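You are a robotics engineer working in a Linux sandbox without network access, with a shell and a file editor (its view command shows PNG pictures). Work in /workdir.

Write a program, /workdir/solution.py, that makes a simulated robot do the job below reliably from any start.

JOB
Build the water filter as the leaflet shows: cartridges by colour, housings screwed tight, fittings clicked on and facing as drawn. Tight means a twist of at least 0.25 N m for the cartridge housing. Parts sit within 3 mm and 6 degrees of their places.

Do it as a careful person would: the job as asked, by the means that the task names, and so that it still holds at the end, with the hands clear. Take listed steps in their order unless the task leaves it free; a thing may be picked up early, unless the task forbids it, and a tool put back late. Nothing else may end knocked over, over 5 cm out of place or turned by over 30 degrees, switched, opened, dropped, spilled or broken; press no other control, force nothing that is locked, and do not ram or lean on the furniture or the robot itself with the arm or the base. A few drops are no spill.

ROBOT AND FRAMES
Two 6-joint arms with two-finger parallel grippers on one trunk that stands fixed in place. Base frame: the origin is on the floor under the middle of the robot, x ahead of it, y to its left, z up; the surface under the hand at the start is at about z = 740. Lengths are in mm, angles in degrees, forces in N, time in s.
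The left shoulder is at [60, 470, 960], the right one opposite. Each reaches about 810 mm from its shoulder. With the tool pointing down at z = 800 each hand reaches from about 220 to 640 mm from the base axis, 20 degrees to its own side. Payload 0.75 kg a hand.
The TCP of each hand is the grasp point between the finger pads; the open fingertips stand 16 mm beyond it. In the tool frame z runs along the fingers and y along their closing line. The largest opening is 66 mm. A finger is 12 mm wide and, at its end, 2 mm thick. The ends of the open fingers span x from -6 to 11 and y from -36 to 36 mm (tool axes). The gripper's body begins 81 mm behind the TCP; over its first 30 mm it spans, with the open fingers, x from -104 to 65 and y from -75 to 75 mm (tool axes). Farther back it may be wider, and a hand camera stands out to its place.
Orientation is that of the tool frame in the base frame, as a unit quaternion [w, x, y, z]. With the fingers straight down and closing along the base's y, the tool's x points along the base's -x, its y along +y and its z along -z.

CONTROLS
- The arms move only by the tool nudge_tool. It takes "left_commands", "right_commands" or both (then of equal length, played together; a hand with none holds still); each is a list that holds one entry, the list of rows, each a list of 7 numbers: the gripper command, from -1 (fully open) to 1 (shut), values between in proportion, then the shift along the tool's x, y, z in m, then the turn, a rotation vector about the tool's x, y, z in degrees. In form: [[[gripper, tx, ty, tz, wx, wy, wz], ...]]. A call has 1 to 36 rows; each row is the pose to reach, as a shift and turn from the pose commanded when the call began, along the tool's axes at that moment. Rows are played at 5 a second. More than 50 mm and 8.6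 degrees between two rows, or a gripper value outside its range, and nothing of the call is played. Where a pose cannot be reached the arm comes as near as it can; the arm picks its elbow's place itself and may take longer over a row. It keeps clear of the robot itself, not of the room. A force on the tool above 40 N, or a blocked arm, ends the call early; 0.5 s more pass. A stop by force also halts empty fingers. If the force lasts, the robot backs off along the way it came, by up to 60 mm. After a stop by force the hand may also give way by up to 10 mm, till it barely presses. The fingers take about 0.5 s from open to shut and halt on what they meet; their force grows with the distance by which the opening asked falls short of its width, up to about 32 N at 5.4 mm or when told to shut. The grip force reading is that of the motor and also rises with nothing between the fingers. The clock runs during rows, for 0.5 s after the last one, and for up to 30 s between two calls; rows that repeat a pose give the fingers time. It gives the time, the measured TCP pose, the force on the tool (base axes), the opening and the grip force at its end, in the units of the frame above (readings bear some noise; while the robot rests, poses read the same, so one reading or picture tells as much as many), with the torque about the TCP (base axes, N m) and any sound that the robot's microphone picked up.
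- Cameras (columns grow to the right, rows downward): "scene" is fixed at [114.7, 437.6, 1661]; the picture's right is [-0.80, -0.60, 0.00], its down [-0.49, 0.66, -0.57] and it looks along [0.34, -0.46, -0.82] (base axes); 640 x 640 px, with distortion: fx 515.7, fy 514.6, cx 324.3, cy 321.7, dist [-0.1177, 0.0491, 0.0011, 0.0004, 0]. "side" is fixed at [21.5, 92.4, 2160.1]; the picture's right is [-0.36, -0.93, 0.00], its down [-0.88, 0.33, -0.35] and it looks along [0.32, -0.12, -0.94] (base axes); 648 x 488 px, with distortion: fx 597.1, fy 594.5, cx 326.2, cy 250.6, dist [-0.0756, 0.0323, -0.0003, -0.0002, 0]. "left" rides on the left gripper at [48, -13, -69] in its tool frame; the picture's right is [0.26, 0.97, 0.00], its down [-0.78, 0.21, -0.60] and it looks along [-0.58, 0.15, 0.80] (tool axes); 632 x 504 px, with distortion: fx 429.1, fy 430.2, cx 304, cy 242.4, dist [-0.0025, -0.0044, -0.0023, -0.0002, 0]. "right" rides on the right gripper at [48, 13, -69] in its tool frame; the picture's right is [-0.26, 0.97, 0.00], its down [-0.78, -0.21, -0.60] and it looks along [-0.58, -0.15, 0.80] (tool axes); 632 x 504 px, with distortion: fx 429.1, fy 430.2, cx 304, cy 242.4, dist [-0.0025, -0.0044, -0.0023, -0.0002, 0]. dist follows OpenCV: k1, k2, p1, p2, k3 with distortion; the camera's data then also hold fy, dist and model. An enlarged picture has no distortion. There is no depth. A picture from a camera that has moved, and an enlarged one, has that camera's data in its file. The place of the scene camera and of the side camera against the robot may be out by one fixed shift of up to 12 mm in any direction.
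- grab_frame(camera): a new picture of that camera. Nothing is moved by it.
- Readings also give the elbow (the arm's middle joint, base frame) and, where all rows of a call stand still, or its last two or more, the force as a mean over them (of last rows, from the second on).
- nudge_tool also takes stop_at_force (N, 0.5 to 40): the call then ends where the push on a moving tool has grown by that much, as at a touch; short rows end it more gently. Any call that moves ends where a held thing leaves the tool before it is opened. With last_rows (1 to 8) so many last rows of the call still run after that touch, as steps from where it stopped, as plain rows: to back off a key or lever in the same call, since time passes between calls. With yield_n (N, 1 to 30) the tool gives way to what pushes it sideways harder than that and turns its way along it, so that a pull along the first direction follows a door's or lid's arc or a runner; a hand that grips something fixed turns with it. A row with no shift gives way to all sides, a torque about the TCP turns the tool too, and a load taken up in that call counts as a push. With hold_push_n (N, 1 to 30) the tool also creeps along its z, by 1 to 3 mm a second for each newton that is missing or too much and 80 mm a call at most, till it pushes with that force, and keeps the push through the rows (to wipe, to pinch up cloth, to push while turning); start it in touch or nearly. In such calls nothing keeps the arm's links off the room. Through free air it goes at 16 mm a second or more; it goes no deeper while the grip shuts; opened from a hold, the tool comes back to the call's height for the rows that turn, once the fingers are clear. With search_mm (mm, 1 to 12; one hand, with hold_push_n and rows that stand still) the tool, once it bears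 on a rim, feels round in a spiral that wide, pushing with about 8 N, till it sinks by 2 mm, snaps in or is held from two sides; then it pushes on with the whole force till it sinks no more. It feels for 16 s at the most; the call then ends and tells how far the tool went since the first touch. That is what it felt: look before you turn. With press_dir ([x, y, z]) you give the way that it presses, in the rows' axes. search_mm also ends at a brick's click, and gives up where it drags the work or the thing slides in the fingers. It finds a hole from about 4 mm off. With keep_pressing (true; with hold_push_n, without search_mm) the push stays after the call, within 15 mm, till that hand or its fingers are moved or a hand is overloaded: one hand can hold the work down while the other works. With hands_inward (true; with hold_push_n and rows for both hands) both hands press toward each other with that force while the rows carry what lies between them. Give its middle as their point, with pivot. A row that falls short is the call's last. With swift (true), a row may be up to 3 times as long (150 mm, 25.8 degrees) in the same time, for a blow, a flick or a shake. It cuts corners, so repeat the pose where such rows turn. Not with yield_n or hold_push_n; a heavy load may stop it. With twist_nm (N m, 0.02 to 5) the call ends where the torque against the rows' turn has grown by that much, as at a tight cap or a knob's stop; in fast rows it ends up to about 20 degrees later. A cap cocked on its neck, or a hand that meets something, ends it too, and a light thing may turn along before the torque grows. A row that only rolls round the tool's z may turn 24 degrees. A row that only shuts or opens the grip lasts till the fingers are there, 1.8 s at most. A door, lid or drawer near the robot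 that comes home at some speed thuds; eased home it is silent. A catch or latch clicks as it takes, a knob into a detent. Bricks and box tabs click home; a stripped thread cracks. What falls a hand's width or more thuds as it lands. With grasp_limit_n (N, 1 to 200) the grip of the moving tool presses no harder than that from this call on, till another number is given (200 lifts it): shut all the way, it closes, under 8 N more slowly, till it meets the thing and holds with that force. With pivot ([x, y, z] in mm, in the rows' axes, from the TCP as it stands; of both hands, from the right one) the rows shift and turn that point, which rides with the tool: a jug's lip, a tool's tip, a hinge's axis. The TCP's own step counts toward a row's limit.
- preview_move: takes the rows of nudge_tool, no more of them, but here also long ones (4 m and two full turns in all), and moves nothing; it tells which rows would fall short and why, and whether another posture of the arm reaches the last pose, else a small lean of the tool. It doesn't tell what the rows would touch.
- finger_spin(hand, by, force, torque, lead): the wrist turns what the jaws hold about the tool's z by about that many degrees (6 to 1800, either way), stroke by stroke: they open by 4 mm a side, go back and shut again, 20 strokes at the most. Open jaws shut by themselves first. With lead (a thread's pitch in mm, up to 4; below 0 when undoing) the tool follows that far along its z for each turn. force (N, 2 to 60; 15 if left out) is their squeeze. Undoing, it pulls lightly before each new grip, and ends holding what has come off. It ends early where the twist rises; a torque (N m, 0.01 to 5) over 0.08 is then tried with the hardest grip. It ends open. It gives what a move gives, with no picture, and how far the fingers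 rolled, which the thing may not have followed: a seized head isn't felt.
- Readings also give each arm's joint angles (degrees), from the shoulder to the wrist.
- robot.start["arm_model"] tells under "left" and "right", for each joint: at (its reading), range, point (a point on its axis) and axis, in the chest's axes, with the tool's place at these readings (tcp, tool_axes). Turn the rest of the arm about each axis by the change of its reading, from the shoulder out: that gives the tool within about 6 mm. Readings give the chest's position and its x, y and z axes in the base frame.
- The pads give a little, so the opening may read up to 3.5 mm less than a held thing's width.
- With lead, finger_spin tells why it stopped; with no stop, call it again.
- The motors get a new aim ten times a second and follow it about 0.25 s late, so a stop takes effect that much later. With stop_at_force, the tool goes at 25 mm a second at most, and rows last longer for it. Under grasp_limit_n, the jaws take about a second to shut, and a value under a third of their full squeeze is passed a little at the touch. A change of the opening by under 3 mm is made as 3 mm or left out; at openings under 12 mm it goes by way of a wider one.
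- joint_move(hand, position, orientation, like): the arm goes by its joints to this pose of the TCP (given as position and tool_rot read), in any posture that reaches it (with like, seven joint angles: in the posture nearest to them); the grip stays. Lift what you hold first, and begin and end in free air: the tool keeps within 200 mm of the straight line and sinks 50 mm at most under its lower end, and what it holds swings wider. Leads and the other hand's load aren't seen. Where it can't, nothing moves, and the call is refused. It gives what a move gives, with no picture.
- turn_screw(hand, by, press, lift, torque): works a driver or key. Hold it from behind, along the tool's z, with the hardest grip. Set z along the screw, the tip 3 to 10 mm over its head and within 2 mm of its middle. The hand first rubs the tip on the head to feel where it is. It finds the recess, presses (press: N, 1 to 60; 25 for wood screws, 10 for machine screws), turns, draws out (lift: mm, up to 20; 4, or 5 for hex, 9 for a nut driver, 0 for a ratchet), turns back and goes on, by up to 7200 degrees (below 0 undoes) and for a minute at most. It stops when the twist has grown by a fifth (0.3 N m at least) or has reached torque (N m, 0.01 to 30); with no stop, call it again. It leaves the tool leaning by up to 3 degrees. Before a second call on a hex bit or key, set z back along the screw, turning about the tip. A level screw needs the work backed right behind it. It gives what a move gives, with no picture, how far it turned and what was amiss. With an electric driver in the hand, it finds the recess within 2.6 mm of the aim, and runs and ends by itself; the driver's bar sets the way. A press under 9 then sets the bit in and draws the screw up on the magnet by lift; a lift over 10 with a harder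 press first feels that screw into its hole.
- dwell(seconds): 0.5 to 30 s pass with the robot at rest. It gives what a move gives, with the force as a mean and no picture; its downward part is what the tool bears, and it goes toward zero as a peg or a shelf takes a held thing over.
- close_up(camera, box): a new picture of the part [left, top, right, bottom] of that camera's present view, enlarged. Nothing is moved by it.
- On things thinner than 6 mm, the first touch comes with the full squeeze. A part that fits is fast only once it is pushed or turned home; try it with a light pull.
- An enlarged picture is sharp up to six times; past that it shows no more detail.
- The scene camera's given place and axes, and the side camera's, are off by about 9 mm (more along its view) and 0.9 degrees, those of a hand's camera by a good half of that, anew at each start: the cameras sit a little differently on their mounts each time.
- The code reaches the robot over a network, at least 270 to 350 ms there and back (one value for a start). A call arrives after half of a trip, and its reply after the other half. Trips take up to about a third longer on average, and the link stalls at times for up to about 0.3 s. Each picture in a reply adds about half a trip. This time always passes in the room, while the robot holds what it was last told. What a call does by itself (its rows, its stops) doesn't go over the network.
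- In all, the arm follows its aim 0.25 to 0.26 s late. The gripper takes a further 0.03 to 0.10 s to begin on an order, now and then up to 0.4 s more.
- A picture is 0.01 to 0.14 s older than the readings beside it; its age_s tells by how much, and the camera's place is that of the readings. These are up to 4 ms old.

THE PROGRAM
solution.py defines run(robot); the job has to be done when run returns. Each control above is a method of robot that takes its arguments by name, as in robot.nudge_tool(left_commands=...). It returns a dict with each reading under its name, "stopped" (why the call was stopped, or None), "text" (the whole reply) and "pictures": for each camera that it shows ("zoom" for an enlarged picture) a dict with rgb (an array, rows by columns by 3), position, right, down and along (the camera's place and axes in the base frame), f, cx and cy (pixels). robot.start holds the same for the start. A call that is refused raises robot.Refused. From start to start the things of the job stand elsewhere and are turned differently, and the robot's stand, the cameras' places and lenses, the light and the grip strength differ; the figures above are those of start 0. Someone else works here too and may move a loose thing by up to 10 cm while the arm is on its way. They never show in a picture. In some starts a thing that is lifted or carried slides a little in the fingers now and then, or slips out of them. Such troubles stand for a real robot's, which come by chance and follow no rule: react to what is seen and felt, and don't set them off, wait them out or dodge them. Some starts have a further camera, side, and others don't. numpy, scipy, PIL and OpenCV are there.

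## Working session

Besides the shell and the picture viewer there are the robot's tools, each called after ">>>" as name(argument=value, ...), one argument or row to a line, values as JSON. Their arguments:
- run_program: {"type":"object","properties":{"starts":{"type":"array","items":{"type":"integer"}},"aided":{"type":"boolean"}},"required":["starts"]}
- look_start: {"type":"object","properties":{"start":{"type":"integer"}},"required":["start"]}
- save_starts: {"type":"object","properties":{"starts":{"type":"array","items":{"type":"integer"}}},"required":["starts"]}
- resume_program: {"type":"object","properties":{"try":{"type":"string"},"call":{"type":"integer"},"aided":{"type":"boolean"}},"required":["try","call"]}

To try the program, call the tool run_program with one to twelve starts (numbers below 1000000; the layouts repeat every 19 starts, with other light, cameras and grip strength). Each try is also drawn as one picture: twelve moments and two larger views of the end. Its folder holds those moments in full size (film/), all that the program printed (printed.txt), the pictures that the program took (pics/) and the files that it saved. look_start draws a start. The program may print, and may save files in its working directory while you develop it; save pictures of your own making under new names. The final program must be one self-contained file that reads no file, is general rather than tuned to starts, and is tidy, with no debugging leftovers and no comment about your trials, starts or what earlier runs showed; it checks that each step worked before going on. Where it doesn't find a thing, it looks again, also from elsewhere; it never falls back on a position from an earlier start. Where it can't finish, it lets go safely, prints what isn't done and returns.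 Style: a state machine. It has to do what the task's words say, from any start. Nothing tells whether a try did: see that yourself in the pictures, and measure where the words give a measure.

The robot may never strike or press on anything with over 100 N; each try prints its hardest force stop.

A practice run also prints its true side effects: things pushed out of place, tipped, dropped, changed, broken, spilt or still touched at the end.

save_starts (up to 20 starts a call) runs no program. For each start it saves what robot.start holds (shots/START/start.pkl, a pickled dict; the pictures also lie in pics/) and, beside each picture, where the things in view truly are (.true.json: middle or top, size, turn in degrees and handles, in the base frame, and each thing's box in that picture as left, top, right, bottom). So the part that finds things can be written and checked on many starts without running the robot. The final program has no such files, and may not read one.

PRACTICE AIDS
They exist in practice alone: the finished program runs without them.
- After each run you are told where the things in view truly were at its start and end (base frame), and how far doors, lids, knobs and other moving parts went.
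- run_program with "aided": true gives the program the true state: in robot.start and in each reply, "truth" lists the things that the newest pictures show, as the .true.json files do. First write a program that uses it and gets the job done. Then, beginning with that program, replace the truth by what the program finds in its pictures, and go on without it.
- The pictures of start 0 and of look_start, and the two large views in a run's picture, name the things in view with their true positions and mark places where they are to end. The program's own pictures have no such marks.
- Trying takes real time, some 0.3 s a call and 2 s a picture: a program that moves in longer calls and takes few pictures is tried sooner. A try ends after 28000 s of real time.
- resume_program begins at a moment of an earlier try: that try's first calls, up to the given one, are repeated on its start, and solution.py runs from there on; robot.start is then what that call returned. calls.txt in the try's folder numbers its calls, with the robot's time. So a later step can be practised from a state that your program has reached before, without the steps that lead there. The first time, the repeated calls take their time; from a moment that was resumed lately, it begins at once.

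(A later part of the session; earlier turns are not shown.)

```bash
cd /workdir; cat src/j_skills.py
```

```text
# ---------------------------------------------------------------- skills

PARK = np.array([0, -50, 125, 0, 90, 0.0])
SURVEY = np.array([[19, 21, 72, -46, 95, -109], [7, 24, 59, -23, 102, -57], [-2, 4, 84, -11, 113, -24],
                   [-14, 9, 81, 27, 89, 102], [11, 17, 74, 27, 57, 95], [19, -11, 113, 45, 53, 82],
                   [42, 20, 66, 24, 99, 53], [20, 6, 88, 27, 103, 10]], float)
HELD = np.array([1.5] * 3 + [2.0] * 3)
SWAYING = np.array([1.0] * 3 + [0.25] * 3)
SLIPPED = np.array([0.2] * 3 + [0.1] * 3)
SEATED = np.array([0.3] * 3 + [0.5, 0.5, 0.1])
FIXED = np.array([0.4, 0.4, 1, 8, 8, 4])
PECKS = np.vstack([np.zeros((4, 3)), round_z(0, 120, 240, 60, 180, 300) * 1.5])
PRESSING = (about(2, np.arange(0, 360, 15))[:, None] @ about(1, np.arange(120, 241, 10))).reshape(-1, 3, 3)
SQUEEZE = {"seal": 10.0}
PUSHES = {"plug": (5,), "faucet": (12, 17, 21) + (24,) * 9, **dict.fromkeys(("gauge", "elbow", "cap"), (12, 17, 21, 25))}
TIGHT = 0.38


def ascent(hand, q, level):
    """Joint readings on the way straight up to a level, the wrist kept as it is."""
    path = [q]
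    while (rise := level - forward(hand, path[-1])[2, 3]) > 3 and len(path) < 20:
        J = jacobian(hand, path[-1])[:3, :3]
        step = np.linalg.solve(J.T @ J + 0.01 * np.eye(3), J[2] * min(rise, 25))
        path.append(np.r_[np.clip(path[-1][:3] + step, *JOINT_RANGE[:3].T), q[3:]])
    return path


def rarity(slide):
    """How much better a fit has to be before such a slide in the fingers is believed; most go downward."""
    return 0.08 + 0.013 * norm(slide * [1, 1, 1 if slide[2] > 0 else 0.4, 1, 1, 1])


def tips_at(point):
    """Tool poses for pressing whose lowest edges are level with a point, on either side of it."""
    lowest = TIP - X * np.clip(PRESSING[:, 2, :1] * 20, -4.5, 4.5)
    return pose(point - np.einsum("nij,nj->ni", PRESSING, lowest), PRESSING)


class Worker:
    """What the robot does with one arm at a time, while the other is parked."""

    def __init__(self, robot):
        self.rig, self.world = Rig(robot), World()
        self.arms = list(self.rig.arms.values())
        self.load = self.hold = self.gripped = self.span = None
        self.scene_known = False

    # Getting about

    def use(self, arm):
        if arm is not self.arm:
            self.travel(PARK)
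            self.arm = arm

    def travel(self, goal):
        """Goes to joint readings: up, across at the lowest level that is clear, and down."""
        arm, hand = self.arm, self.arm.hand
        if joint_margin(goal) < -4:
            raise Mishap("a pose is out of reach")
        cloud = hand_cloud(hand, round(arm.width))[0]
        if self.load:
            cloud = np.vstack([cloud, apply(inverse(self.hold), self.load.shape.cloud)])
        terrain, routes = Terrain(self.world), []
        for level in np.arange(TABLE + 40, TABLE + 400, 25):
            up, down = ascent(hand, arm.q, level), ascent(hand, goal, level)
            across = np.linspace(up[-1], down[-1], int(stride(hand, up[-1], down[-1], 15)) + 2)
            gap = min(terrain.gap(apply(arm.tool_at(across), cloud), 3).min(), forearm_gap(hand, across, terrain).min())
            routes.append((gap - 0.01 * level, up[1:] + down[::-1]))
            if gap > 25:
                break
        arm.follow(max(routes, key=lambda route: route[0])[1])

    def look_from(self, postures):
        views = []
        for q in postures:
            self.travel(q)
            if self.arm.width < 50:
                self.arm.jaws(OPEN)
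            views.append(self.arm.look())
        return views

    def look_round(self, point, count):
        """Pictures of a place from as different sides as the arm can get to."""
        arm, terrain = self.arm, Terrain(self.world)
        q = viewpoints(arm, point, [250, 320], [10, 25, 40, 52])
        tools = arm.tool_at(q)
        q = q[(tools[:, 2, 3] > TABLE + 165) & (tools[:, 0, 3] < 600) & (q[:, 2] < 138) & (q[:, 4] > 20)
              & (abs(q[:, 3]) < 100) & (abs(q[:, 5]) < 130)]
        gap = terrain.gap(apply(arm.tool_at(q), hand_shape(arm.hand, OPEN).cloud[::5]), 3).min(1, initial=99)
        q = q[(gap > 25) & (forearm_gap(arm.hand, q, terrain) > 25)]
        chosen, tour = [], [arm.q]
        for _ in range(min(count, len(q))):
            apart = np.min([norm((q - other) * [2, 2, 1.5, 1, 1, 0.6]) for other in chosen or tour], 0)
            chosen.append(q[apart.argmax() if chosen else apart.argmin()])
        while chosen:
            tour.append(chosen.pop(np.argmin([abs(other - tour[-1]).max() for other in chosen])))
        return self.look_from(tour[1:])

    # Looking closely

    def view_load(self):
        """A picture of the load. The faucet's thin, mirroring tube is better seen from afar, unless the arm hides it."""
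        if self.load.kind == "faucet" and self.scene_known:
            view = self.rig.overlook(apply(self.load_pose, Z * 50), 120)
            outline = Outline(view, self.load.shape, self.load_pose, self.world.others())
            if len(outline) > 0.3 * outline.whole:
                return view
        return self.arm.look()

    def observe(self, thing, expected):
        """The pose of a loose thing that should rest before the hand's camera. How a fitting on a pin is
        turned is known better than this one view could tell."""
        views, others, kind = [self.arm.look()], self.world.others(thing), thing.kind
        if kind in FACING and expected[2, 2] > 0.9 and (thing.travel or kind == "faucet"):
            fit = fit_pose(views, thing.shape, expected, np.r_[PINNED[:5], 3], others, pivot=Z * 7)
        elif credit(kind, fit := judge(views, kind, expected, others)) < 0.7:
            near = judge(views, kind, expected, others, 25, range(-30, 31, 6))
            fit = near if near.quality > fit.quality + 0.08 else fit
            fit = fit if kind == "faucet" else rocked(views, kind, fit, others)
            floor = np.r_[apply(expected, thing.shape.centre)[:2], thing.shape.bottom(expected)]
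            if resting_near(views, kind, floor, others).quality > credit(kind, fit) + 0.18:
                fit = Fit(None)
        thing.pose = fit.pose if fit.quality > 0.42 else None
        if thing.pose is None:
            raise Mishap(f"the {kind} is not where it was")
        return fit.pose

    def observe_on_pin(self, thing, host, local):
        """Finds from several sides how a fitting stands on a pin of its host."""
        world = self.world
        views = self.look_round(thing.centre, 4)
        (world.locate_base if host is world.base else world.locate_stand)(views)
        fit = Fit(None) if host.pose is None else facing(views, thing.shape, host.pose @ local, world.others(thing))
        thing.pose = fit.pose if fit.quality > 0.55 else None
        if thing.pose is None:
            raise Mishap(f"the {thing.kind} is not on its pin")

    def regard_load(self, view):
        """Finds how the load sits in the fingers: as it was gripped, unless it has clearly slid or turned."""
        kind, shape, tool, others = self.load.kind, self.load.shape, self.arm.tool, self.world.others()
        grip, anchor = apply(self.gripped, TIP / 2), tool @ inverse(self.gripped)
        fit = fit_pose([view], shape, self.load_pose, SWAYING if view.far else HELD, others, anchor=anchor, pivot=grip)
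        if view.far:
            starts = [moved(anchor, np.r_[view.pose[:3, :2] @ shift, turn], apply(anchor, grip))
                      for shift in ((0, 0), (3, 0), (-3, 0), (0, 3), (0, -3)) for turn in (0 * Z, *np.eye(3) * 6, *np.eye(3) * -6)]
            fit = max([fit, *(fit_pose([view], shape, T, SWAYING, others, anchor=anchor, pivot=grip) for T in starts)],
                      key=lambda fit: fit.quality - 0.012 * norm(difference(anchor, fit.pose, grip)))
        if fit.quality < (0.8 if kind in FACING else 0.7) and fit.seen > 0.2:
            starts = [shifted(self.load_pose, -Z * drop) for drop in (8, 13, 18)]
            if not view.far and (kind != "faucet" or fit.quality < 0.4):
                starts += [tool @ moved(np.eye(4), np.array([x, 0, z, 0, turn, 0.0]), TIP / 2) @ inverse(self.hold)
                           for x, z, turn in product((-5, 0, 5), (-4, 0, 4), (-15, 0, 15))]
                starts += [self.load_pose @ pose(R=about(2, turn)) for turn in (-10, -5, 5, 10) if kind in FACING]
            slid = max((fit_pose([view], shape, T, SLIPPED, others, pivot=grip) for T in starts),
                       key=lambda other: other.quality - rarity(difference(fit.pose, other.pose, grip)))
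            if slid.quality > max(fit.quality + rarity(difference(fit.pose, slid.pose, grip)), 0.6 if kind == "faucet" else 0.45):
                fit, self.gripped = slid, inverse(slid.pose) @ tool
        if fit.quality > 0.4:
            self.hold = inverse(fit.pose) @ tool
        elif fit.seen > 0.4:
            raise Mishap(f"the {kind} is not seen in the fingers")
        if norm(difference(anchor, self.load_pose, grip)[:3]) > 11 and self.arm.width < self.span - 1:
            raise Mishap(f"the {kind} is slipping from the fingers")

    def regard_host(self, view, host):
        """The pose, as this view has it, of the base or of the faucet's stand."""
        others = self.world.others(host) + ([(self.load.shape, self.load_pose)] if self.load else [])
        fit = fit_pose([view], host.shape, host.pose, FIXED, others, reach=5)
        if fit.quality < 0.55 and fit.seen < 0.15:
            return host.pose
        if fit.quality < 0.55:
            starts = search([view], host.shape, host.pose, 25, range(-6, 7, 2), others)
            pushed = best(fit_pose([view], host.shape, T, FIXED / 4, others) for _, T in starts)
            fit = pushed if pushed.quality > fit.quality + 0.15 else fit
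        if fit.quality < 0.35:
            host.pose = None if host.kind == "stand" else host.pose
            raise Mishap(f"the {host.kind} is not where it was")
        shift = norm(apply(fit.pose, host.shape.cloud) - apply(host.pose, host.shape.cloud)).max()
        if host is self.world.base and shift > 2.5:
            self.world.move_base(fit.pose)
        elif host.kind == "stand" and shift > 4:
            host.pose = levelled(fit.pose, TABLE)
        return fit.pose

    def inspect(self, views, thing, wanted, released):
        """The fit of a part that has been let go, and whether it sits as wanted."""
        others = self.world.others(thing)
        fit = fit_pose(views, thing.shape, wanted, SEATED, others)
        if fit.quality < 0.75:
            askew = [moved(wanted, np.r_[0, 0, 7, tilt * 15], wanted[:3, 3]) for tilt in round_z(*range(0, 360, 45))]
            other = best(fit_pose(views, thing.shape, T, SLIPPED / 4, others) for T in (released, *askew))
            fit = other if other.quality > fit.quality + 0.15 else fit
        miss = difference(wanted, fit.pose)[:3]
        if thing.kind == "housing":
            miss[2] -= np.clip(miss[2], 0, 6)
        return fit, fit.quality > 0.45 and norm(miss) < 2.4 and angle(wanted[:3, 2], fit.pose[:3, 2]) < 5

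    def line_up(self, host, local):
        """Looks at the load and at its host; returns the pose that the load is to get."""
        view = self.view_load()
        self.regard_load(view)
        return self.regard_host(view, host) @ local

    # Handling

    @property
    def load_pose(self):
        return self.arm.tool @ inverse(self.hold)

    @property
    def over_table(self):
        """Whether the load hangs just over the bare table."""
        points = apply(self.load_pose, self.load.shape.cloud)
        return points[:, 2].min() - TABLE < min(32, Terrain(self.world).gap(points, 0).min() + 1)

    def height_over(self, target):
        return self.load_pose[2, 3] - target[2, 3]

    def bring(self, target, shift, within=(1.5, 2)):
        self.arm.settle(shifted(target, shift) @ self.hold, inverse(self.hold)[:3, 3], within)

    def lower(self, target, height, force=0.0):
        self.arm.glide(shifted(target, Z * height) @ self.hold, free=False, push=-Z * force)

    def grip(self, thing, transfer):
        """Takes hold of a thing, unless it rests so differently that the move has to be planned anew."""
        self.use(transfer.arm)
        arm = self.arm
        arm.jaws(transfer.opening)
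        self.travel(arm.joints(transfer.source @ transfer.hold @ pose(-Z * BACK)))
        source = self.observe(thing, transfer.source)
        change = difference(transfer.source, source, thing.shape.centre)
        if norm(change[:3]) > 7 or norm(change[3:]) > 9:
            return False
        tool = source @ transfer.hold
        arm.settle(tool @ pose(-Z * BACK / 2), within=(2.5, 4), way=tool[:3, 2])
        arm.settle(tool, within=(1.6, 1.2), way=tool[:3, 2])
        arm.jaws(0, SQUEEZE.get(thing.kind, 200.0), 6)
        if not -4.5 < arm.width - transfer.width < 3:
            self.let_go(transfer.opening)
            raise Mishap(f"the fingers missed the {thing.kind}")
        offset = inverse(transfer.hold) @ inverse(source) @ arm.tool
        self.hold = self.gripped = transfer.hold @ pose(-Y * offset[1, 3]) @ offset
        self.load, self.span, thing.pose = thing, arm.width, None
        return True

    def lift(self):
        """Draws the load straight off what it rests on; returns how far it has slid in the fingers."""
        arm, source, grip = self.arm, self.load_pose, apply(self.hold, TIP / 2)
        before = inverse(self.hold)
        if self.load.travel and source[2, 2] > 0.99:
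            arm.glide(levelled(source, source[2, 3] + 2) @ self.hold, free=False)
        arm.glide(shifted(arm.tool, Z * (self.load.travel + 25)))
        self.load.travel = 0.0
        self.regard_load(self.view_load())
        return norm(difference(before, inverse(self.hold), grip)[:3])

    def let_go(self, opening):
        arm = self.arm
        if self.load:
            self.load.pose, self.load = self.load_pose, None
        arm.jaws(opening, rows=4)
        arm.glide(arm.tool @ pose(-Z * BACK))

    def back_off(self):
        """Lets go of whatever is between the fingers; a load that hangs in the air is lowered first."""
        arm = self.arm
        if self.load:
            drop = Terrain(self.world).gap(apply(self.load_pose, self.load.shape.cloud), 0).min()
            arm.glide(shifted(arm.tool, -Z * max(drop - 3, 0)), free=False)
        if self.load or arm.tool[2, 3] < TABLE + 160:
            lost = self.load
            self.let_go(min(arm.width + 12, OPEN))
            if lost:
                lost.pose = None

    def carry(self, transfer):
        """Brings the load over its place; returns the pose chosen there."""
        terrain = Terrain(self.world, transfer.places.host)
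        places = Places([transfer.poses], transfer.places.travel)
        holds = np.array([self.hold, transfer.hold])
        actual, planned = places.costs(self.arm, holds, np.full(2, transfer.opening), terrain)[0].T
        tools = transfer.poses @ self.hold
        cost = np.minimum(actual, planned + 2 + posture_cost(self.arm, tools)
                          + posture_cost(self.arm, shifted(tools, Z * (places.travel + 25))))
        if cost.min() == np.inf:
            raise Mishap(f"the {self.load.kind} sits badly in the fingers")
        target = transfer.poses[cost.argmin()]
        self.travel(self.arm.joints(shifted(target, Z * (places.travel + 25)) @ self.hold))
        return target

    def set_down(self, target):
        """Lowers the load onto the table; by touch, if it is not clear how it sits in the fingers."""
        try:
            self.regard_load(self.view_load())
            self.bring(target, Z * 6, (3, 3))
            self.lower(target, -3)
        except Mishap:
            self.arm.relax()
            self.sink(target)
        self.arm.relax()

    def sink(self, target):
        """Lowers the load bit by bit till it rests on something; returns its height over the target."""
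        height = self.height_over(target)
        while height > -2 and self.height_over(target) < height + 3.2:
            height = max(height - 5.5, -2)
            self.lower(target, height)
        return self.height_over(target)

    def insert(self, host, local, travel, entry):
        """Lowers the load onto or into its host; it is clear of it at travel, and fits closely below entry."""
        target = self.line_up(host, local)
        for height in sorted({travel, entry}, reverse=True):
            self.bring(target, Z * (height + 6))
            target = self.line_up(host, local)
        rests = []
        for count, peck in enumerate(PECKS):
            self.bring(target, peck + Z * (entry + 3.5), (1.8, 1.8))
            if self.sink(shifted(target, peck)) > entry - 3 and count % 3 == 2:
                self.arm.seek()
                if self.height_over(target) < entry - 3:
                    self.sink(target)
            error = np.clip(np.median(rests or [0]) - entry, 0, 2.5)
            rests.append(self.height_over(target))
            if rests[-1] - error < min(0.55 * entry, entry if count > 1 or self.load.kind in CLICKING else 4):
                return target
            if self.load.kind == "faucet":
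                felt = shifted(self.load_pose, Z * np.clip(entry + 0.5 - self.height_over(target), -3, 3))
                self.hold = inverse(felt) @ self.arm.tool
            self.arm.glide(shifted(target, Z * (entry + 7)) @ self.hold)
            self.gripped = self.hold
            target = self.line_up(host, local)
        raise Mishap(f"the {self.load.kind} does not go on")

    def push_home(self, target, forces):
        """Pushes with one force after the other till the load clicks; the fingers may slide down on it."""
        target = pose(np.r_[self.load_pose[:2, 3], target[2, 3]], target[:3, :3])
        for force in forces:
            if not self.rig.clicked:
                self.lower(target, min(self.height_over(target) - 1, -3), force)

    def poise_seal(self, local):
        """Holds the seal level over its boss, the inner fingertip just clear of the boss's top."""
        base = self.world.base
        self.bring(self.line_up(base, local), Z * 16)
        target = self.line_up(base, local)
        lowest = fingers_shape(6).bottom(target @ self.hold)
        self.arm.settle(shifted(target, Z * (TABLE + DECK + 15.6 - lowest)) @ self.hold, inverse(self.hold)[:3, 3],
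                        (0.8, 1.8), tries=8)

    def hover(self, thing, tools, opening, cost):
        """Takes a hand to just over the best of these poses for pressing on a part; returns that pose."""
        base, terrain = self.world.base, Terrain(self.world, thing)
        cost = np.array([cost + tool_cost(arm, tools, opening, 28, terrain) + 0.5 * (arm is not self.arm) for arm in self.arms])
        if cost.min() == np.inf:
            raise Mishap(f"no arm can press the {thing.kind}")
        hand, index = np.unravel_index(cost.argmin(), cost.shape)
        self.use(self.arms[hand])
        arm, local = self.arm, inverse(base.pose) @ tools[index]
        arm.jaws(opening)
        self.travel(arm.joints(shifted(tools[index], Z * 28)))
        arm.settle(shifted(tools[index], Z * 14), within=(3, 4))
        tool = self.regard_host(arm.look(), base) @ local
        arm.settle(shifted(tool, Z * 4), within=(0.9, 3), tries=6)
        return tool

    def centre_seal(self, seal, local):
        """Pushes the low side of a seal that is perched on its boss against that, with one of the open fingers."""
        middle = apply(self.world.base.pose, local[:3, 3])
        offset = (seal.pose[:3, 3] - middle) * [1, 1, 0]
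        out = unit(offset)
        tool = self.hover(seal, tips_at(middle + offset - 2 * out + Z * 2.5), OPEN, 8 - 8 * (PRESSING[:, :, 1] @ out) ** 2)
        self.arm.settle(tool, within=(1.5, 1.2))
        self.arm.settle(shifted(tool, -offset - 4.5 * out), within=(1.2, 1.5), way=-out, tries=2)
        self.arm.glide(shifted(self.arm.tool, 3 * out), free=False)
        self.arm.glide(self.arm.tool @ pose(-Z * BACK))

    def press_seal(self, seal, local, force):
        """Comes down with a finger on each side of the boss, one over the high side of a seal that has
        wedged on it, and presses the seal onto the deck."""
        R, high = PRESSING, unit(seal.pose[:3, 2] * [-1, -1, 0])
        along = R[:, :, 1] @ high
        middle = apply(self.world.base.pose, local[:3, 3]) + 5 * high - 6.7 * along[:, None] * R[:, :, 1]
        tool = self.hover(seal, pose(middle + Z * 22 - R @ TIP, R), 48, 4 * (1 - along ** 2))
        self.arm.glide(shifted(tool, -Z * 16), free=False)
        self.arm.glide(shifted(self.arm.tool, -Z * 3), free=False, push=-Z * force)
        self.arm.glide(self.arm.tool @ pose(-Z * BACK))

    def press_top(self, thing, local):
        """Presses on the top of a fitting with the shut fingers, harder and harder, till it clicks."""
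        top = apply(self.world.base.pose @ local, Z * (thing.shape.cloud[:, 2].max() + 1))
        tool = self.hover(thing, tips_at(top), 0, 0)
        self.arm.glide(shifted(tool, -Z * 2), free=False)
        for force in PUSHES[thing.kind]:
            if not self.rig.clicked:
                self.arm.glide(shifted(self.arm.tool, -Z * 2), free=False, push=-Z * force)
        self.arm.relax()
        self.arm.glide(shifted(self.arm.tool, Z * 25))

    def best_stroke(self, housing):
        """The arm and the tool poses of a long and easy clockwise stroke on a housing's cap."""
        holds = grasps("housing")[0] @ pose(X * TIP[0])
        holds = holds[(holds[:, 2, 3] > 90) & (holds[:, 2, 2] < -0.6)]
        poses = equivalents("housing", housing.pose)[::-1]
        terrain, options = Terrain(self.world, housing), []
        for arm, count in product(self.arms, (19, 13, 10, 7, 5)):
            windows = (np.arange(len(poses))[:, None] + np.arange(count)) % len(poses)
            cost = Places([poses]).costs(arm, holds, np.full(len(holds), OPEN), terrain)[0][windows].max(1)
            q = arm.joints(poses[:, None] @ holds)[windows]
            cost[~(abs(np.diff(q, axis=1)).max((1, 3)) < 25)] = np.inf
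            start, hold = np.unravel_index(cost.argmin(), cost.shape)
            options.append((cost.min() + 25 / count + 0.5 * (arm is not self.arm), arm, poses[windows[start]] @ holds[hold]))
        cost, arm, tools = min(options, key=lambda option: option[0])
        if cost == np.inf:
            raise Mishap("no arm can turn the housing")
        return arm, inverse(housing.pose) @ tools

    def screw(self, housing):
        """Turns a housing stroke by stroke; tells whether it has come tight."""
        arm, stroke = self.best_stroke(housing)
        self.use(arm)
        arm.jaws(OPEN)
        self.travel(arm.joints(housing.pose @ stroke[0] @ pose(-Z * BACK)))
        place = shifted(self.regard_host(arm.look(), self.world.base) @ housing.seat.local, Z * 3)
        arm.settle(place @ stroke[0] @ pose(-Z * BACK / 2), within=(1.5, 3))
        twists, tight = [], False
        for turned_so_far in range(0, 1200, 10 * len(stroke) - 10):
            arm.settle(place @ stroke[0], within=(1.2, 2))
            arm.jaws(0, rows=5)
            if abs(arm.width - 55) > 4:
                raise Mishap("the fingers missed the housing")
            place = self.centred(place)
            tools = place @ stroke
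            done, tight = self.turn(tools, 3 if turned_so_far < 450 else 1, twists)
            arm.relax()
            place = self.centred(place)
            arm.jaws(OPEN)
            if tight:
                break
            arm.follow(arm.joints(place @ stroke[done::-1]))
        arm.glide(arm.tool @ pose(-Z * BACK))
        return tight

    def centred(self, place):
        """A place moved to midway between the shut fingers."""
        tool = self.arm.tool
        across = unit(tool[:3, 1] * [1, 1, 0])
        return shifted(place, across * np.clip((tool[:3, 3] - place[:3, 3]) @ across, -3, 3))

    def turn(self, tools, pace, twists):
        """One stroke, so many poses at a time, under a light push. The twist is measured against that
        of the free thread; returns the last pose reached and whether the twist was that of a tight one."""
        path = [moved(a, difference(a, b) * share, a[:3, 3]) for a, b in zip(tools, tools[1:]) for share in (0.5, 1)]
        for first in range(0, len(path), 2 * pace):
            self.arm.follow(self.arm.joints(np.array(path[first:first + 2 * pace])), push=-Z * 3)
            twists.append(self.arm.torque[2])
            over = np.array(twists[-3:]) - min(np.median(twists), 0.2)
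            if over[-1] > TIGHT or (len(over) == 3 and over.min() > 0.75 * TIGHT):
                return first // 2, True
        return len(tools) - 1, False
```

```bash
cd /workdir; cat src/k_job.py; python3 dev/unused.py; awk 'length>125 {print FILENAME": "FNR": "length}' src/*.py
```

```text
# ---------------------------------------------------------------- the job

class Seat:
    """Where a kind of thing belongs on the base. It is let go so far above that; from there, it is clear
    of its host at travel and fits it closely below entry."""

    def __init__(self, step, kind, place, height, travel, above=0.0, entry=None):
        self.step, self.kind, self.travel, self.above = step, kind, travel, above
        self.entry = travel if entry is None else entry
        self.local = pose([*place, height])
        self.thing = None

    def pose(self, base):
        return base @ self.local

    def goal(self, base):
        return Places([equivalents(self.kind, shifted(self.pose(base), Z * self.above))], self.travel)


def leaflet(base):
    """The seats in the order of the leaflet's steps; within a step, the farthest first."""
    stations = [(x, 0) for x in STATIONS.values()]
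    seats = [*(Seat(2, "seal", place, DECK, 0, 19) for place in stations),
             *(Seat(3, name, (x, 0), DECK + 14.6, 16.2) for name, x in STATIONS.items()),
             *(Seat(4, "plug", place, DECK + 89.6, 9.8) for place in stations),
             *(Seat(5, "housing", place, DECK + 4.5, 101, 4, 6.1) for place in stations),
             Seat(6, "strainer", INLET, DECK + 1.5, 13.3),
             Seat(7, "gauge", GAUGE_PIN, DECK, 15.8), Seat(7, "elbow", INLET, DECK, 23.4),
             Seat(8, "collar", CAP_PIN, DECK, 23.8), Seat(8, "collar", TAP_PIN, DECK, 23.8),
             Seat(9, "cap", CAP_PIN, DECK + 9, 14.8), Seat(9, "faucet", TAP_PIN, DECK + 9, 14.8)]
    return sorted(seats, key=lambda seat: (seat.step, -norm(seat.pose(base)[:3, 3] - list(SHOULDER.values())).min()))


TALL = {*STATIONS, "plug", "housing", "gauge", "faucet"}
LOOKOUTS = ((330, 130), (330, 430), (580, 500), (620, 200))
PATIENCE = 10


class Job:
    """The state machine: each state is a method that returns the next one."""

    def __init__(self, robot):
        self.worker = Worker(robot)
        self.world = self.worker.world
        self.seats = []
        self.seat = self.goal = self.thing = self.transfer = self.target = None
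        self.last_place, self.sought = None, set()
        self.mishaps = self.searches = self.presses = self.moves_made = 0

    def run(self):
        state = self.survey
        while state:
            try:
                state = state()
            except (Mishap, ValueError, LookupError) as mishap:
                print(f"Setback: {mishap}.")
                self.mishaps += 1
                state = self.recover if self.mishaps < PATIENCE + 3 else None
        self.report()

    def report(self):
        undone = [f"step {seat.step}: {seat.kind}" for seat in self.seats if not seat.thing]
        if not self.seats:
            print("Not done: the base was not found, so nothing is built.")
        else:
            print("Not done: " + ", ".join(undone) + "." if undone else "The water filter is built.")

    # Finding things

    def survey(self):
        """Finds the base, learns the errors of the arms from it, and finds all other things."""
        worker, world = self.worker, self.world
        for arm in worker.arms:
            arm.follow([PARK])
        views = []
        for arm in worker.arms:
            worker.use(arm)
            views += worker.look_from(SURVEY)
        world.base.pose = spot_base(views)
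        if world.base.pose is None:
            raise Mishap("the base is not seen")
        for arm in worker.arms[::-1]:
            worker.use(arm)
            place = world.base.pose[:3, 3]
            views += worker.look_round(place + unit(SHOULDER[arm.hand] - place) * [50, 50, 0] + Z * DECK, 8)
        base, _ = calibrate(worker.rig.arms, views, world.base.pose)
        world.move_base(base)
        world.find(views)
        worker.travel(PARK)
        worker.scene_known = calibrate_scene(worker.rig, world.base.pose, world.others(world.base))
        self.seats = leaflet(world.base.pose)
        return self.choose

    def search(self):
        """Looks for what is missing round the place of the last work; the next time, over the whole table."""
        worker, world = self.worker, self.world
        views = worker.look_round(self.last_place, 4) if self.last_place is not None else []
        self.searches += 1 if views else 2
        if self.searches > 1:
            for arm in sorted(worker.arms, key=lambda arm: arm is not worker.arm):
                worker.use(arm)
                for x, y in LOOKOUTS:
                    views += worker.look_round(np.array([x, y * np.sign(SHOULDER[arm.hand][1]), TABLE]), 3)
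                views += worker.look_from(SURVEY if self.searches > 2 else [])
        world.review(views)
        for thing in world.missing() & set(world.of(self.seat.kind)):
            place = self.seat.pose(world.base.pose)
            fit, _ = worker.inspect(views, thing, place, place)
            if fit.quality > 0.65 and fit.seen > 0.2:
                self.thing, thing.pose, thing.travel = thing, fit.pose, self.seat.travel
                return self.check
            if thing.kind == "plug":
                fit = resting_near(views, "plug", place[:3, 3] + Z * self.seat.travel, world.others())
                thing.pose = fit.pose if fit.quality > 0.7 and not world.overlaps(thing.shape, fit.pose) else None
        world.find(views, True, 0.48 if self.searches > 1 else 0.62)
        self.sought &= world.missing()
        if self.searches > 1:
            self.sought = world.missing()
            if any(thing.kind == self.seat.kind for thing in self.sought):
                raise Mishap(f"the {self.seat.kind} is not found")
        return self.choose

    def locate(self):
        """Looks at the base again after something that may have pushed it."""
        self.world.locate_base(self.worker.look_round(self.world.base.centre, 2))
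        return self.choose

    # Choosing the next move

    @property
    def waiting(self):
        return [seat for seat in self.seats if not seat.thing]

    def choose(self):
        """Takes the next seat of the leaflet and plans the next move for it."""
        world, self.worker.rig.clicked = self.world, False
        self.moves_made += 1
        if not self.waiting or self.mishaps >= PATIENCE or self.moves_made > 4 * PATIENCE:
            return self.finish
        self.seat = self.waiting[0]
        self.goal = self.seat.goal(world.base.pose)
        for thing in world.of("housing"):
            if thing.seat is self.seat:
                self.thing = thing
                return self.tighten
        things = [thing for thing in world.of(self.seat.kind) if not thing.seat]
        if self.sought & set(things) and (options := self.uncoverings()):
            self.sought, self.searches = set(), 0
            return self.begin(options)
        if world.missing() - (self.sought - set(things)):
            return self.search
        begun = [thing for thing in things if self.off_seat(thing) < 35]
        if begun and self.pressable(begun[0]):
            self.thing = begun[0]
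            return self.press
        things = begun or things
        bare = [thing for thing in things if not world.covers(thing)]
        options = self.rescues() or self.moves(bare) or self.clearings(things) or self.moves(things)
        if not options and begun and self.seat.kind == "seal":
            self.thing, self.presses = begun[0], 1
            return self.press
        if not options:
            things[0].pose = None
            raise Mishap(f"there is no way to move the {self.seat.kind}")
        return self.begin(options)

    def off_seat(self, thing):
        return norm(thing.pose[:2, 3] - self.seat.pose(self.world.base.pose)[:2, 3])

    def pressable(self, thing):
        """Whether this is a seal that has caught on its boss, and may yet be pressed down round it."""
        return thing.kind == "seal" and thing.pose is not None and self.off_seat(thing) < 11.5 and self.presses < 5

    def begin(self, options):
        self.thing, self.transfer = min(options, key=lambda option: option[1].cost)
        return self.pick

    def moves(self, things):
        plans = [(thing, plan(self.worker.arms, self.world, thing, self.goal, Terrain(self.world, thing))) for thing in things]
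        return [(thing, transfer) for thing, transfer in plans if transfer]

    def put_aside(self, thing, away_from=None):
        """The move, if any, that brings a thing to where it can wait for its turn."""
        world, base, waiting = self.world, self.world.base.pose, self.waiting
        turn = [seat.kind for seat in waiting].index(thing.kind)
        ahead = Terrain(world, thing, more=[(SHAPES[seat.kind], seat.pose(base)) for seat in waiting[:turn]])
        transfer = plan(self.worker.arms, world, thing, waiting[turn].goal(base), Terrain(world, thing), ahead, away_from)
        return [(thing, transfer)] if transfer else []

    def rescues(self):
        """The move of a thing behind the base that the next part would shut off."""
        world, seat = self.world, self.seat
        if seat.kind in TALL:
            terrains = [Terrain(world, *world.loose(), more=more)
                        for more in ((), [(SHAPES[seat.kind], seat.pose(world.base.pose))])]
            for thing in world.loose():
                if thing.centre[0] > world.base.pose[0, 3] and any(later.kind == thing.kind for later in self.waiting[1:]):
                    now, then = (pick_cost(self.worker.arms, thing, terrain).min() for terrain in terrains)
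                    if then > now + 1.5 and (options := self.put_aside((world.covers(thing) or [thing])[0])):
                        return options
        return []

    def uncoverings(self):
        """The move of the lying faucet, under which a thing that is not found may be."""
        faucet = self.world.of("faucet")[0]
        return self.put_aside(faucet, faucet.centre) if faucet in self.world.loose() and faucet.pose[2, 2] < 0.9 else []

    def clearings(self, things):
        """The move of a loose thing that is in the way of those wanted."""
        world = self.world
        for thing in things:
            near = sorted(world.loose(thing), key=lambda other: norm(other.centre - thing.centre))[:3]
            for other in world.covers(thing) or near:
                if plan(self.worker.arms, world, thing, self.goal, Terrain(world, thing, other)):
                    if options := self.put_aside(other, thing.centre):
                        return options
        return []

    # Moving a thing

    @property
    def clicked(self):
        return self.worker.rig.clicked and self.seat and self.thing.kind == self.seat.kind in CLICKING

    def on_its_pin(self, T, turn=30):
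        """Whether a fitting at this pose only needs the push, after a turn of so much at the most."""
        miss = difference(self.seat.pose(self.world.base.pose), T)
        return self.thing.kind == self.seat.kind in FACING and norm(miss[:3]) < 7 and norm(miss[3:5]) < 20 and abs(miss[5]) < turn

    def pick(self):
        worker = self.worker
        self.last_place, self.target = self.thing.centre, None
        if not worker.grip(self.thing, self.transfer):
            return self.choose
        if self.transfer.places is self.goal and self.on_its_pin(worker.load_pose) and self.presses < 3:
            return self.push
        if worker.lift() > 9 and worker.over_table and self.mishaps < 3:
            raise Mishap(f"the {self.thing.kind} has slid in the fingers")
        return self.carry

    def carry(self):
        self.target = self.worker.carry(self.transfer)
        self.last_place = self.target[:3, 3]
        return self.mount if self.transfer.places is self.goal else self.set_down

    def set_down(self):
        worker, places = self.worker, self.transfer.places
        if places.host:
            worker.insert(places.host, inverse(places.host.pose) @ self.target, places.travel, places.travel)
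            worker.arm.relax()
        else:
            worker.set_down(self.target)
        worker.let_go(self.transfer.opening)
        self.thing.travel = places.travel
        if places.host:
            worker.observe_on_pin(self.thing, places.host, ON_STAND)
        else:
            worker.observe(self.thing, self.thing.shape.lowered(self.target, TABLE))
        return self.choose

    def mount(self):
        """Puts a part in its place. A fitting that has to face one way is not pushed home yet."""
        worker, seat, base = self.worker, self.seat, self.world.base
        local = inverse(base.pose) @ self.target
        self.presses = 0
        if seat.kind == "seal":
            worker.poise_seal(local)
            return self.release
        target = worker.insert(base, local, seat.travel, seat.entry)
        if seat.kind not in FACING:
            worker.push_home(target, PUSHES.get(seat.kind, ()))
        return self.release

    def push(self):
        """Turns a fitting on its pin till it faces as drawn, and pushes it home."""
        worker, seat, base = self.worker, self.seat, self.world.base
        self.presses += 1
        self.target = seat.pose(base.pose)
        for _ in range(4):
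            target = worker.line_up(base, seat.local)
            if norm(difference(target, worker.load_pose)[3:]) < 1.2:
                break
            worker.lower(target, worker.height_over(target))
        worker.push_home(target, PUSHES[seat.kind])
        return self.release

    def release(self):
        if self.seat.kind != "seal":
            self.worker.arm.relax()
        self.worker.let_go(self.transfer.opening)
        if self.clicked:
            return self.accept
        if self.seat.kind != "housing":
            return self.check
        self.thing.seat, self.thing.pose = self.seat, self.seat.pose(self.world.base.pose)
        return self.tighten

    def tighten(self):
        if not self.worker.screw(self.thing):
            self.thing.seat, self.thing.pose, self.thing.travel = None, None, self.seat.travel
            raise Mishap("the housing does not get tight")
        return self.accept

    def press(self):
        """Presses a part home that has been let go in its place."""
        self.presses += 1
        if self.thing.kind != "seal":
            self.worker.press_top(self.thing, self.seat.local)
        elif self.off_seat(self.thing) > 1.7 and (self.presses % 2 or self.off_seat(self.thing) > 3.5):
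            self.worker.centre_seal(self.thing, self.seat.local)
        else:
            self.worker.press_seal(self.thing, self.seat.local, 7 + 3 * self.presses)
        return self.accept if self.clicked else self.check

    def check(self):
        """Looks whether the part sits in its place; in doubt, from other sides too."""
        worker, world, thing, seat = self.worker, self.world, self.thing, self.seat
        thing.travel = seat.travel
        if thing.kind in FACING:
            worker.observe_on_pin(thing, world.base, seat.local)
            if self.on_its_pin(thing.pose, 2.5) and thing.kind != "faucet" and self.presses < 3:
                return self.press
            if self.presses or not self.on_its_pin(thing.pose):
                raise Mishap(f"the {thing.kind} has not clicked on")
            return self.choose
        released, thing.pose = thing.pose, seat.pose(world.base.pose)
        view = worker.arm.look()
        fit, sits = worker.inspect([view], thing, seat.pose(worker.regard_host(view, world.base)), released)
        if not sits and (fit.quality < 0.85 or thing.kind != "seal"):
            views = worker.look_round(thing.centre, 3)
            world.locate_base(views)
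            fit, sits = worker.inspect(views, thing, seat.pose(world.base.pose), released)
        if sits and thing.kind == "housing":
            thing.seat = seat
            return self.tighten
        if sits and thing.kind not in CLICKING:
            return self.accept
        thing.pose = fit.pose if fit.quality > 0.45 else None
        if sits and self.presses < 4 or self.pressable(thing):
            return self.press
        raise Mishap(f"the {thing.kind} does not sit right")

    def accept(self):
        self.thing.seat, self.seat.thing = self.seat, self.thing
        self.thing.pose = self.seat.pose(self.world.base.pose)
        self.mishaps = self.searches = self.presses = self.moves_made = 0
        return self.locate if self.seat.kind in CLICKING | {"housing"} else self.choose

    # Ending a move that went wrong, and the job

    def recover(self):
        """Frees the hand; a load that it still has is put down on the table, if it can be, where it is."""
        worker, transfer = self.worker, self.transfer
        worker.arm.relax()
        if worker.load and worker.arm.width < 0.6 * transfer.width:
            self.last_place, worker.load = np.r_[worker.load_pose[:2, 3], TABLE], None
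        if worker.load and self.clicked:
            return self.release
        if worker.load and self.mishaps <= PATIENCE and not worker.over_table:
            if self.target is not None:
                rise = transfer.places.travel + 25 - worker.height_over(self.target)
                worker.arm.glide(shifted(worker.arm.tool, Z * np.clip(rise, 0, 125)))
            self.target = None
            if option := refuge(worker.arm, self.world, worker.load, worker.hold, transfer.width, transfer.opening):
                self.transfer = option
                return self.carry
        worker.back_off()
        if self.clicked and not self.seat.thing:
            return self.accept
        return self.locate if self.seats else self.survey if self.mishaps < 3 else self.finish

    def finish(self):
        self.worker.travel(PARK)


def run(robot):
    Job(robot).run()
once: ['__len__', 'on_level']
attr never read: set()
candidates {'score'}
long lines 8 132
src/h_world.py: 81: 132
src/i_planner.py: 53: 126
src/i_planner.py: 175: 126
src/j_skills.py: 149: 131
src/j_skills.py: 160: 130
src/j_skills.py: 359: 128
src/k_job.py: 181: 127
src/k_job.py: 230: 130
```

```bash
cd /workdir; grep -n "on_level\|\.rays(" dev/*.py src/*.py | cut -c1-120 | head -20; cat dev/sub.py; cat dev/h.py | head -150
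```

```text
dev/col.py:18:        px=rng.uniform([10,10],[620,250],(60,2)); t=tint(v.sample(px[None])[0])-v.wood; P=v.on_level(px,TA
dev/fitparts.py:28:        A=sum(np.eye(3)-np.outer(v.rays([v.size/2])[0],v.rays([v.size/2])[0])/norm(v.rays([v.size/2])
dev/last_solution.py:509:    def on_level(self, pixels, height):
dev/last_solution.py:510:        rays = self.rays(pixels)
src/d_vision.py:52:    def on_level(self, pixels, height):
src/d_vision.py:53:        rays = self.rays(pixels)
import os
def path(f): return f if f.startswith('/') else '/workdir/'+f if '/' in f else '/workdir/src/'+f
def sub(f,a,b,n=1):
    f=path(f); s=open(f).read(); assert a in s,(f,a); assert n!=1 or s.count(a)==1,(f,a,s.count(a)); open(f,'w').write(s.replace(a,b))
def between(f,a,b,new):
    f=path(f); s=open(f).read(); assert s.count(a)==1,(a,s.count(a)); i=s.index(a); j=s.index(b,i+1) if b else len(s); open(f,'w').write(s[:i]+new+s[j:])


# ---- dev harness
import pickle, os, time, json, sys, traceback
np.set_printoptions(precision=1,suppress=True,linewidth=220,legacy='1.25')
CFG=json.load(open('/workdir/dev/cfg.json')); CFG.update(CFG.get(os.getcwd().split('start')[-1],{}))
LOGF=open('log.txt','a'); DEV={'n':0,'t':0,'p':0,'last':None}
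def log(*a): print(f"{DEV['n']:4d} {DEV['t']:5.0f}",*a,file=LOGF,flush=True)
def overlay(v,items,name,others=()):
    im=v.rgb.copy()
    for (sh,T),col in zip(items,((255,0,255),(0,255,255),(255,255,0))):
        for u in Outline(v,sh,T,others).pixels: cv2.circle(im,(int(u[0]*16),int(u[1]*16)),14,col,-1,cv2.LINE_AA,4)
    cv2.imwrite(f"p{DEV['n']:04d}{name}.jpg",im[...,::-1],[cv2.IMWRITE_JPEG_QUALITY,88])
class Counted:
    def __init__(s,robot): s.r=robot; s.start=robot.start; s.Refused=robot.Refused
    def __getattr__(s,k):
        def f(**a):
            r=getattr(s.r,k)(**a); DEV['n']+=1; DEV['t']=r.get('time',DEV['t'])
            if 'truth' in r and r['truth']: DEV['truth']=r['truth']
            if 'left_position' in r:
                DEV['last']=r
                extra=[l[:200] for l in r['text'].split('\n') if (not l.startswith(('left','right','time','chest','truth','stop')) or 'reach' in l) and l.strip()]
                if k=='nudge_tool' and (extra or r['stopped']): log('   !!',r['stopped'] or '',*extra)
            return r
        return f
def snapshot(job):
    w=job.worker; W=job.world
    return dict(n=DEV['n'],t=DEV['t'],arms=[{k:v for k,v in a.__dict__.items() if k!='rig'} for a in w.arms],arm=w.arms.index(w.arm),
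        scene=[dict(rgb=v.rgb[:16,:16],f=v.focal[0],fy=v.focal[1],cx=v.middle[0],cy=v.middle[1],dist=v.lens,position=v.eye,right=v.pose[:3,0],down=v.pose[:3,1],along=v.pose[:3,2],size=v.size,wood=v.wood,known=w.scene_known) for v in [w.rig.scene]][0],
        things=[(t.pose,t.travel,(t.seat.kind,t.seat.local,t.seat.thing is t) if t.seat else None) for t in W.things],inland=W.inland,base0=DEV.get('base0'),kinds=[s.kind for s in job.seats],last=getattr(job,'last_place',None))
def restore(robot,d):
    job=Job.__new__(Job); w=Worker.__new__(Worker); rig=Rig.__new__(Rig); rig.robot=robot; rig.clicked=False; rig.scene=View(d['scene']); rig.scene.size=d['scene']['size']; rig.scene.wood=d['scene'].get('wood',np.float32([.23,-.37,5])); rig.arms={}
    for a in d['arms']:
        arm=rig.arms[a['hand']]=Arm.__new__(Arm); arm.__dict__={'doubt':3.0,'wood':np.float32([.23,-.37,5]),**a,'rig':rig}
    R=Rig; globals()['Rig']=lambda robot: rig
    job.__init__(robot); globals()['Rig']=R
    job.worker.scene_known=d['scene']['known']; job.worker.arm=job.worker.arms[d['arm']]; W=job.world; W.inland=d['inland']; DEV.update(n=d['n'],t=d['t'],base0=d['base0']); job.last_place=d['last']
    job.seats=leaflet(d['base0'])
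    for t,(P,tr,k) in zip(W.things,d['things']):
        t.pose,t.travel=P,tr
        if k is not None: t.seat=min((s for s in job.seats if s.kind==k[0]),key=lambda s:norm(s.local[:3,3]-k[1][:3,3])); t.seat.thing=t if len(k)<3 or k[2] else None
    return job
def patch(cls,name):
    def deco(f):
        old=getattr(cls,name)
        def new(self,*a,**k): return f(old,self,*a,**k)
        new.__name__=name; setattr(cls,name,new)
    return deco
_best=best; _fit=fit_pose; _judge=judge; LAST={}
def fit_pose(*a,**k):
    f=_fit(*a,**k); LAST.setdefault('fits',[]).append(f); return f
def judge(*a,**k):
    f=_judge(*a,**k); LAST.setdefault('judged',[]).append(f); return f
def top(key):
    fs=LAST.pop(key,[]); return (_best(fs),len(fs)) if fs else (Fit(np.eye(4)),0)
FR=[]; LOOKS=[]
@patch(Arm,'send')
def _(old,s,aims,**o):
    a0,q0=s.aim.copy(),s.q.copy(); ok=False
    try: old(s,aims,**o); ok=True
    finally: FR.append((s.hand,DEV['n'],DEV['t'],a0,np.array(aims),q0,s.q.copy(),ok,s.force,s.torque))
@patch(Arm,'look')
def _(old,s,*a):
    LAST.clear(); LAST['view']=v=old(s,*a); w=DEV.get('worker')
    if w and w.world.surveyed: LOOKS.append(dict(n=DEV['n'],hand=s.hand,pose=v.pose,tool=s.tool,width=s.width,jpg=cv2.imencode('.jpg',v.rgb[...,::-1],[cv2.IMWRITE_JPEG_QUALITY,97])[1],wood=v.wood,focal=v.focal,middle=v.middle,lens=v.lens,things=[(t.kind,t.pose) for t in w.world.things],load=(w.load.kind,w.load_pose) if w.load else None))
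    return v
@patch(Rig,'overlook')
def _(old,r,*a):
    LAST.clear(); LAST['view']=v=old(r,*a); w=DEV.get('worker'); s=w.arm
    LOOKS.append(dict(n=DEV['n'],far=True,hand=s.hand,pose=v.pose,tool=s.tool,width=s.width,jpg=cv2.imencode('.jpg',v.rgb[...,::-1],[cv2.IMWRITE_JPEG_QUALITY,97])[1],wood=v.wood,focal=v.focal,middle=v.middle,lens=v.lens,things=[(t.kind,t.pose) for t in w.world.things],load=(w.load.kind,w.load_pose) if w.load else None))
    return v
_cs=calibrate_scene
def calibrate_scene(rig,base,oth):
    T=rig.scene.pose; ok=_cs(rig,base,oth); f=LAST['fits'][-1]; log(f'scene {ok} q{f.quality:.2f} s{f.seen:.2f}',difference(T,rig.scene.pose)); overlay(LAST['view'],[(SHAPES['base'],f.pose)],'scene'); return ok
@patch(Worker,'observe')
def _(old,s,thing,T):
    try: return old(s,thing,T)
    finally:
        fs=LAST.get('judged',[])+LAST.get('fits',[]); f,n=top('judged'); f=([g for g in fs if g.pose is thing.pose]+[f])[0]; log(f'  observe {thing.kind} q{f.quality:.2f} s{f.seen:.2f} n{n}',difference(T,f.pose,thing.shape.centre)); overlay(LAST['view'],[(thing.shape,f.pose)],'obs_'+thing.kind)
@patch(Worker,'observe_on_pin')
def _(old,s,thing,host,local):
    try: return old(s,thing,host,local)
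    finally:
        f,vs,P=LAST.pop('facing',(None,0,0))
        if f:
            log(f'  PIN {thing.kind} q{f.quality:.2f} s{f.seen:.2f}',difference(P,f.pose)); ims=[]
            for v in vs:
                im=v.rgb.copy()
                for u in Outline(v,thing.shape,f.pose,s.world.others(thing)).pixels: cv2.circle(im,(int(u[0]*16),int(u[1]*16)),11,(255,0,255),-1,cv2.LINE_AA,4)
                ims.append(im[:380,110:510])
            cv2.imwrite(f"p{DEV['n']:04d}pin_{thing.kind}.jpg",np.hstack(ims)[...,::-1])
_facing=facing
def facing(views,shape,P,oth):
    f=_facing(views,shape,P,oth); LAST['facing']=(f,views,P); return f
@patch(Worker,'press_seal')
def _(old,s,seal,local,F):
    high=unit(seal.pose[:3,2]*[-1,-1,0]); old(s,seal,local,F); T=s.arm.tool@pose(Z*BACK); log(f'  pressed F{F} {s.arm.hand} lean {angle(T[:3,2],-Z):.0f} line {angle(T[:3,1],high):.0f}',apply(T,TIP)-(s.world.base.pose@local)[:3,3],FR[-2][8])
@patch(Worker,'centre_seal')
def _(old,s,seal,local):
    M=(s.world.base.pose@local)[:3,3]; out=unit((seal.pose[:3,3]-M)*[1,1,0]); old(s,seal,local); T=s.arm.tool_at(FR[-3][6]); log(f'  centred {s.arm.hand} lean {angle(T[:3,2],-Z):.0f} line {angle(T[:3,1],out):.0f} finger r {33+(apply(T,TIP)-M)@out:.1f}',apply(T,TIP)-M,FR[-3][8])
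@patch(Worker,'press_top')
def _(old,s,thing,local):
    try: old(s,thing,local)
    finally:
        top=apply(s.world.base.pose@local,Z*thing.shape.cloud[:,2].max()); k=max(range(len(FR)-7,len(FR)),key=lambda k:FR[k][8][2]); T=s.arm.tool_at(FR[k][6])
        log(f'  topped {thing.kind} {s.arm.hand} lean {angle(T[:3,2],-Z):.0f} click {s.rig.clicked}',apply(T,TIP)-top,FR[k][8])
@patch(Worker,'regard_load')
def _(old,s,view):
    P=s.load_pose; LAST.pop('fits',0)
    try: return old(s,view)
    finally:
        q=LAST['fits'][0].quality; f,n=top('fits'); log(f'  load {s.load.kind} q{q:.2f}'+(f'/{f.quality:.2f}' if n>1 else ''),f's{f.seen:.2f}',difference(P,s.load_pose),'w',s.arm.width); overlay(view,[(s.load.shape,s.load_pose)],'look_'+s.load.kind)
@patch(Worker,'regard_host')
def _(old,s,view,host):
    P=host.pose; LAST.pop('fits',0)
    try: return old(s,view,host)
    finally:
        f,n=top('fits'); log(f'  host {host.kind} q{f.quality:.2f} s{f.seen:.2f} n{n}',difference(P,f.pose))
        if s.load: overlay(view,[(s.load.shape,s.load_pose),(host.shape,f.pose)],'look_'+s.load.kind,s.world.others(host)+[(s.load.shape,s.load_pose)])
@patch(Worker,'line_up')
def _(old,s,host,local):
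    T=old(s,host,local); log('  rel',difference(T,s.load_pose)); return T
@patch(Worker,'bring')
def _(old,s,T,shift,*a):
    n=DEV['n']; old(s,T,shift,*a); log('  bring',shift,'miss',difference(shifted(T,shift),s.load_pose),'n',DEV['n']-n)
@patch(Worker,'lower')
def _(old,s,T,h,force=0.0):
    try: old(s,T,h,force)
    finally: log(f'  lower {h:.1f} F{force}',difference(T,s.load_pose),'F',s.arm.force,'w',s.arm.width)
@patch(Arm,'jaws')
def _(old,s,w,*a,**k):
    T=s.tool; old(s,w,*a,**k); log(f'  jaws {w} -> {s.width}',difference(T,s.tool,TIP)[:3])
@patch(Worker,'push_home')
def _(old,s,T,F):
    r=old(s,T,F)
    if CFG.get('probe'):
        a=s.arm; a.relax(); H=a.tool; c=s.load_pose[:3,3]
        for d in (8,-8,0):
            a.glide(moved(H,np.r_[0,0,0,0,0,d],c),free=False); log('   twist',d,difference(H,a.tool)[3:],a.torque*100); s.regard_load(a.look())
        a.glide(H,push=Z*5); log('   pull',difference(H,a.tool)[:3],a.force); a.glide(H,free=False)
    return r
@patch(Worker,'turn')
def _(old,s,tools,pace,tw):
    n=len(tw); r=old(s,tools,pace,tw); log('  turn',r,(np.array(tw[n:])*100).round().astype(int),'F',s.arm.force,'lean',angle(tools[0,:3,2],-Z).round(),tools[0,:3,3],s.arm.tool[:3,3]-tools[0,:3,3]); return r
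@patch(Arm,'seek')
def _(old,s):
    T=s.tool; old(s); log('  SEEK',difference(T,s.tool)[:3])
@patch(Worker,'poise_seal')
def _(old,s,local):
    n=DEV['n']; old(s,local); log('  poised',difference(s.world.base.pose@local,s.load_pose),DEV['n']-n,s.arm.force)
```

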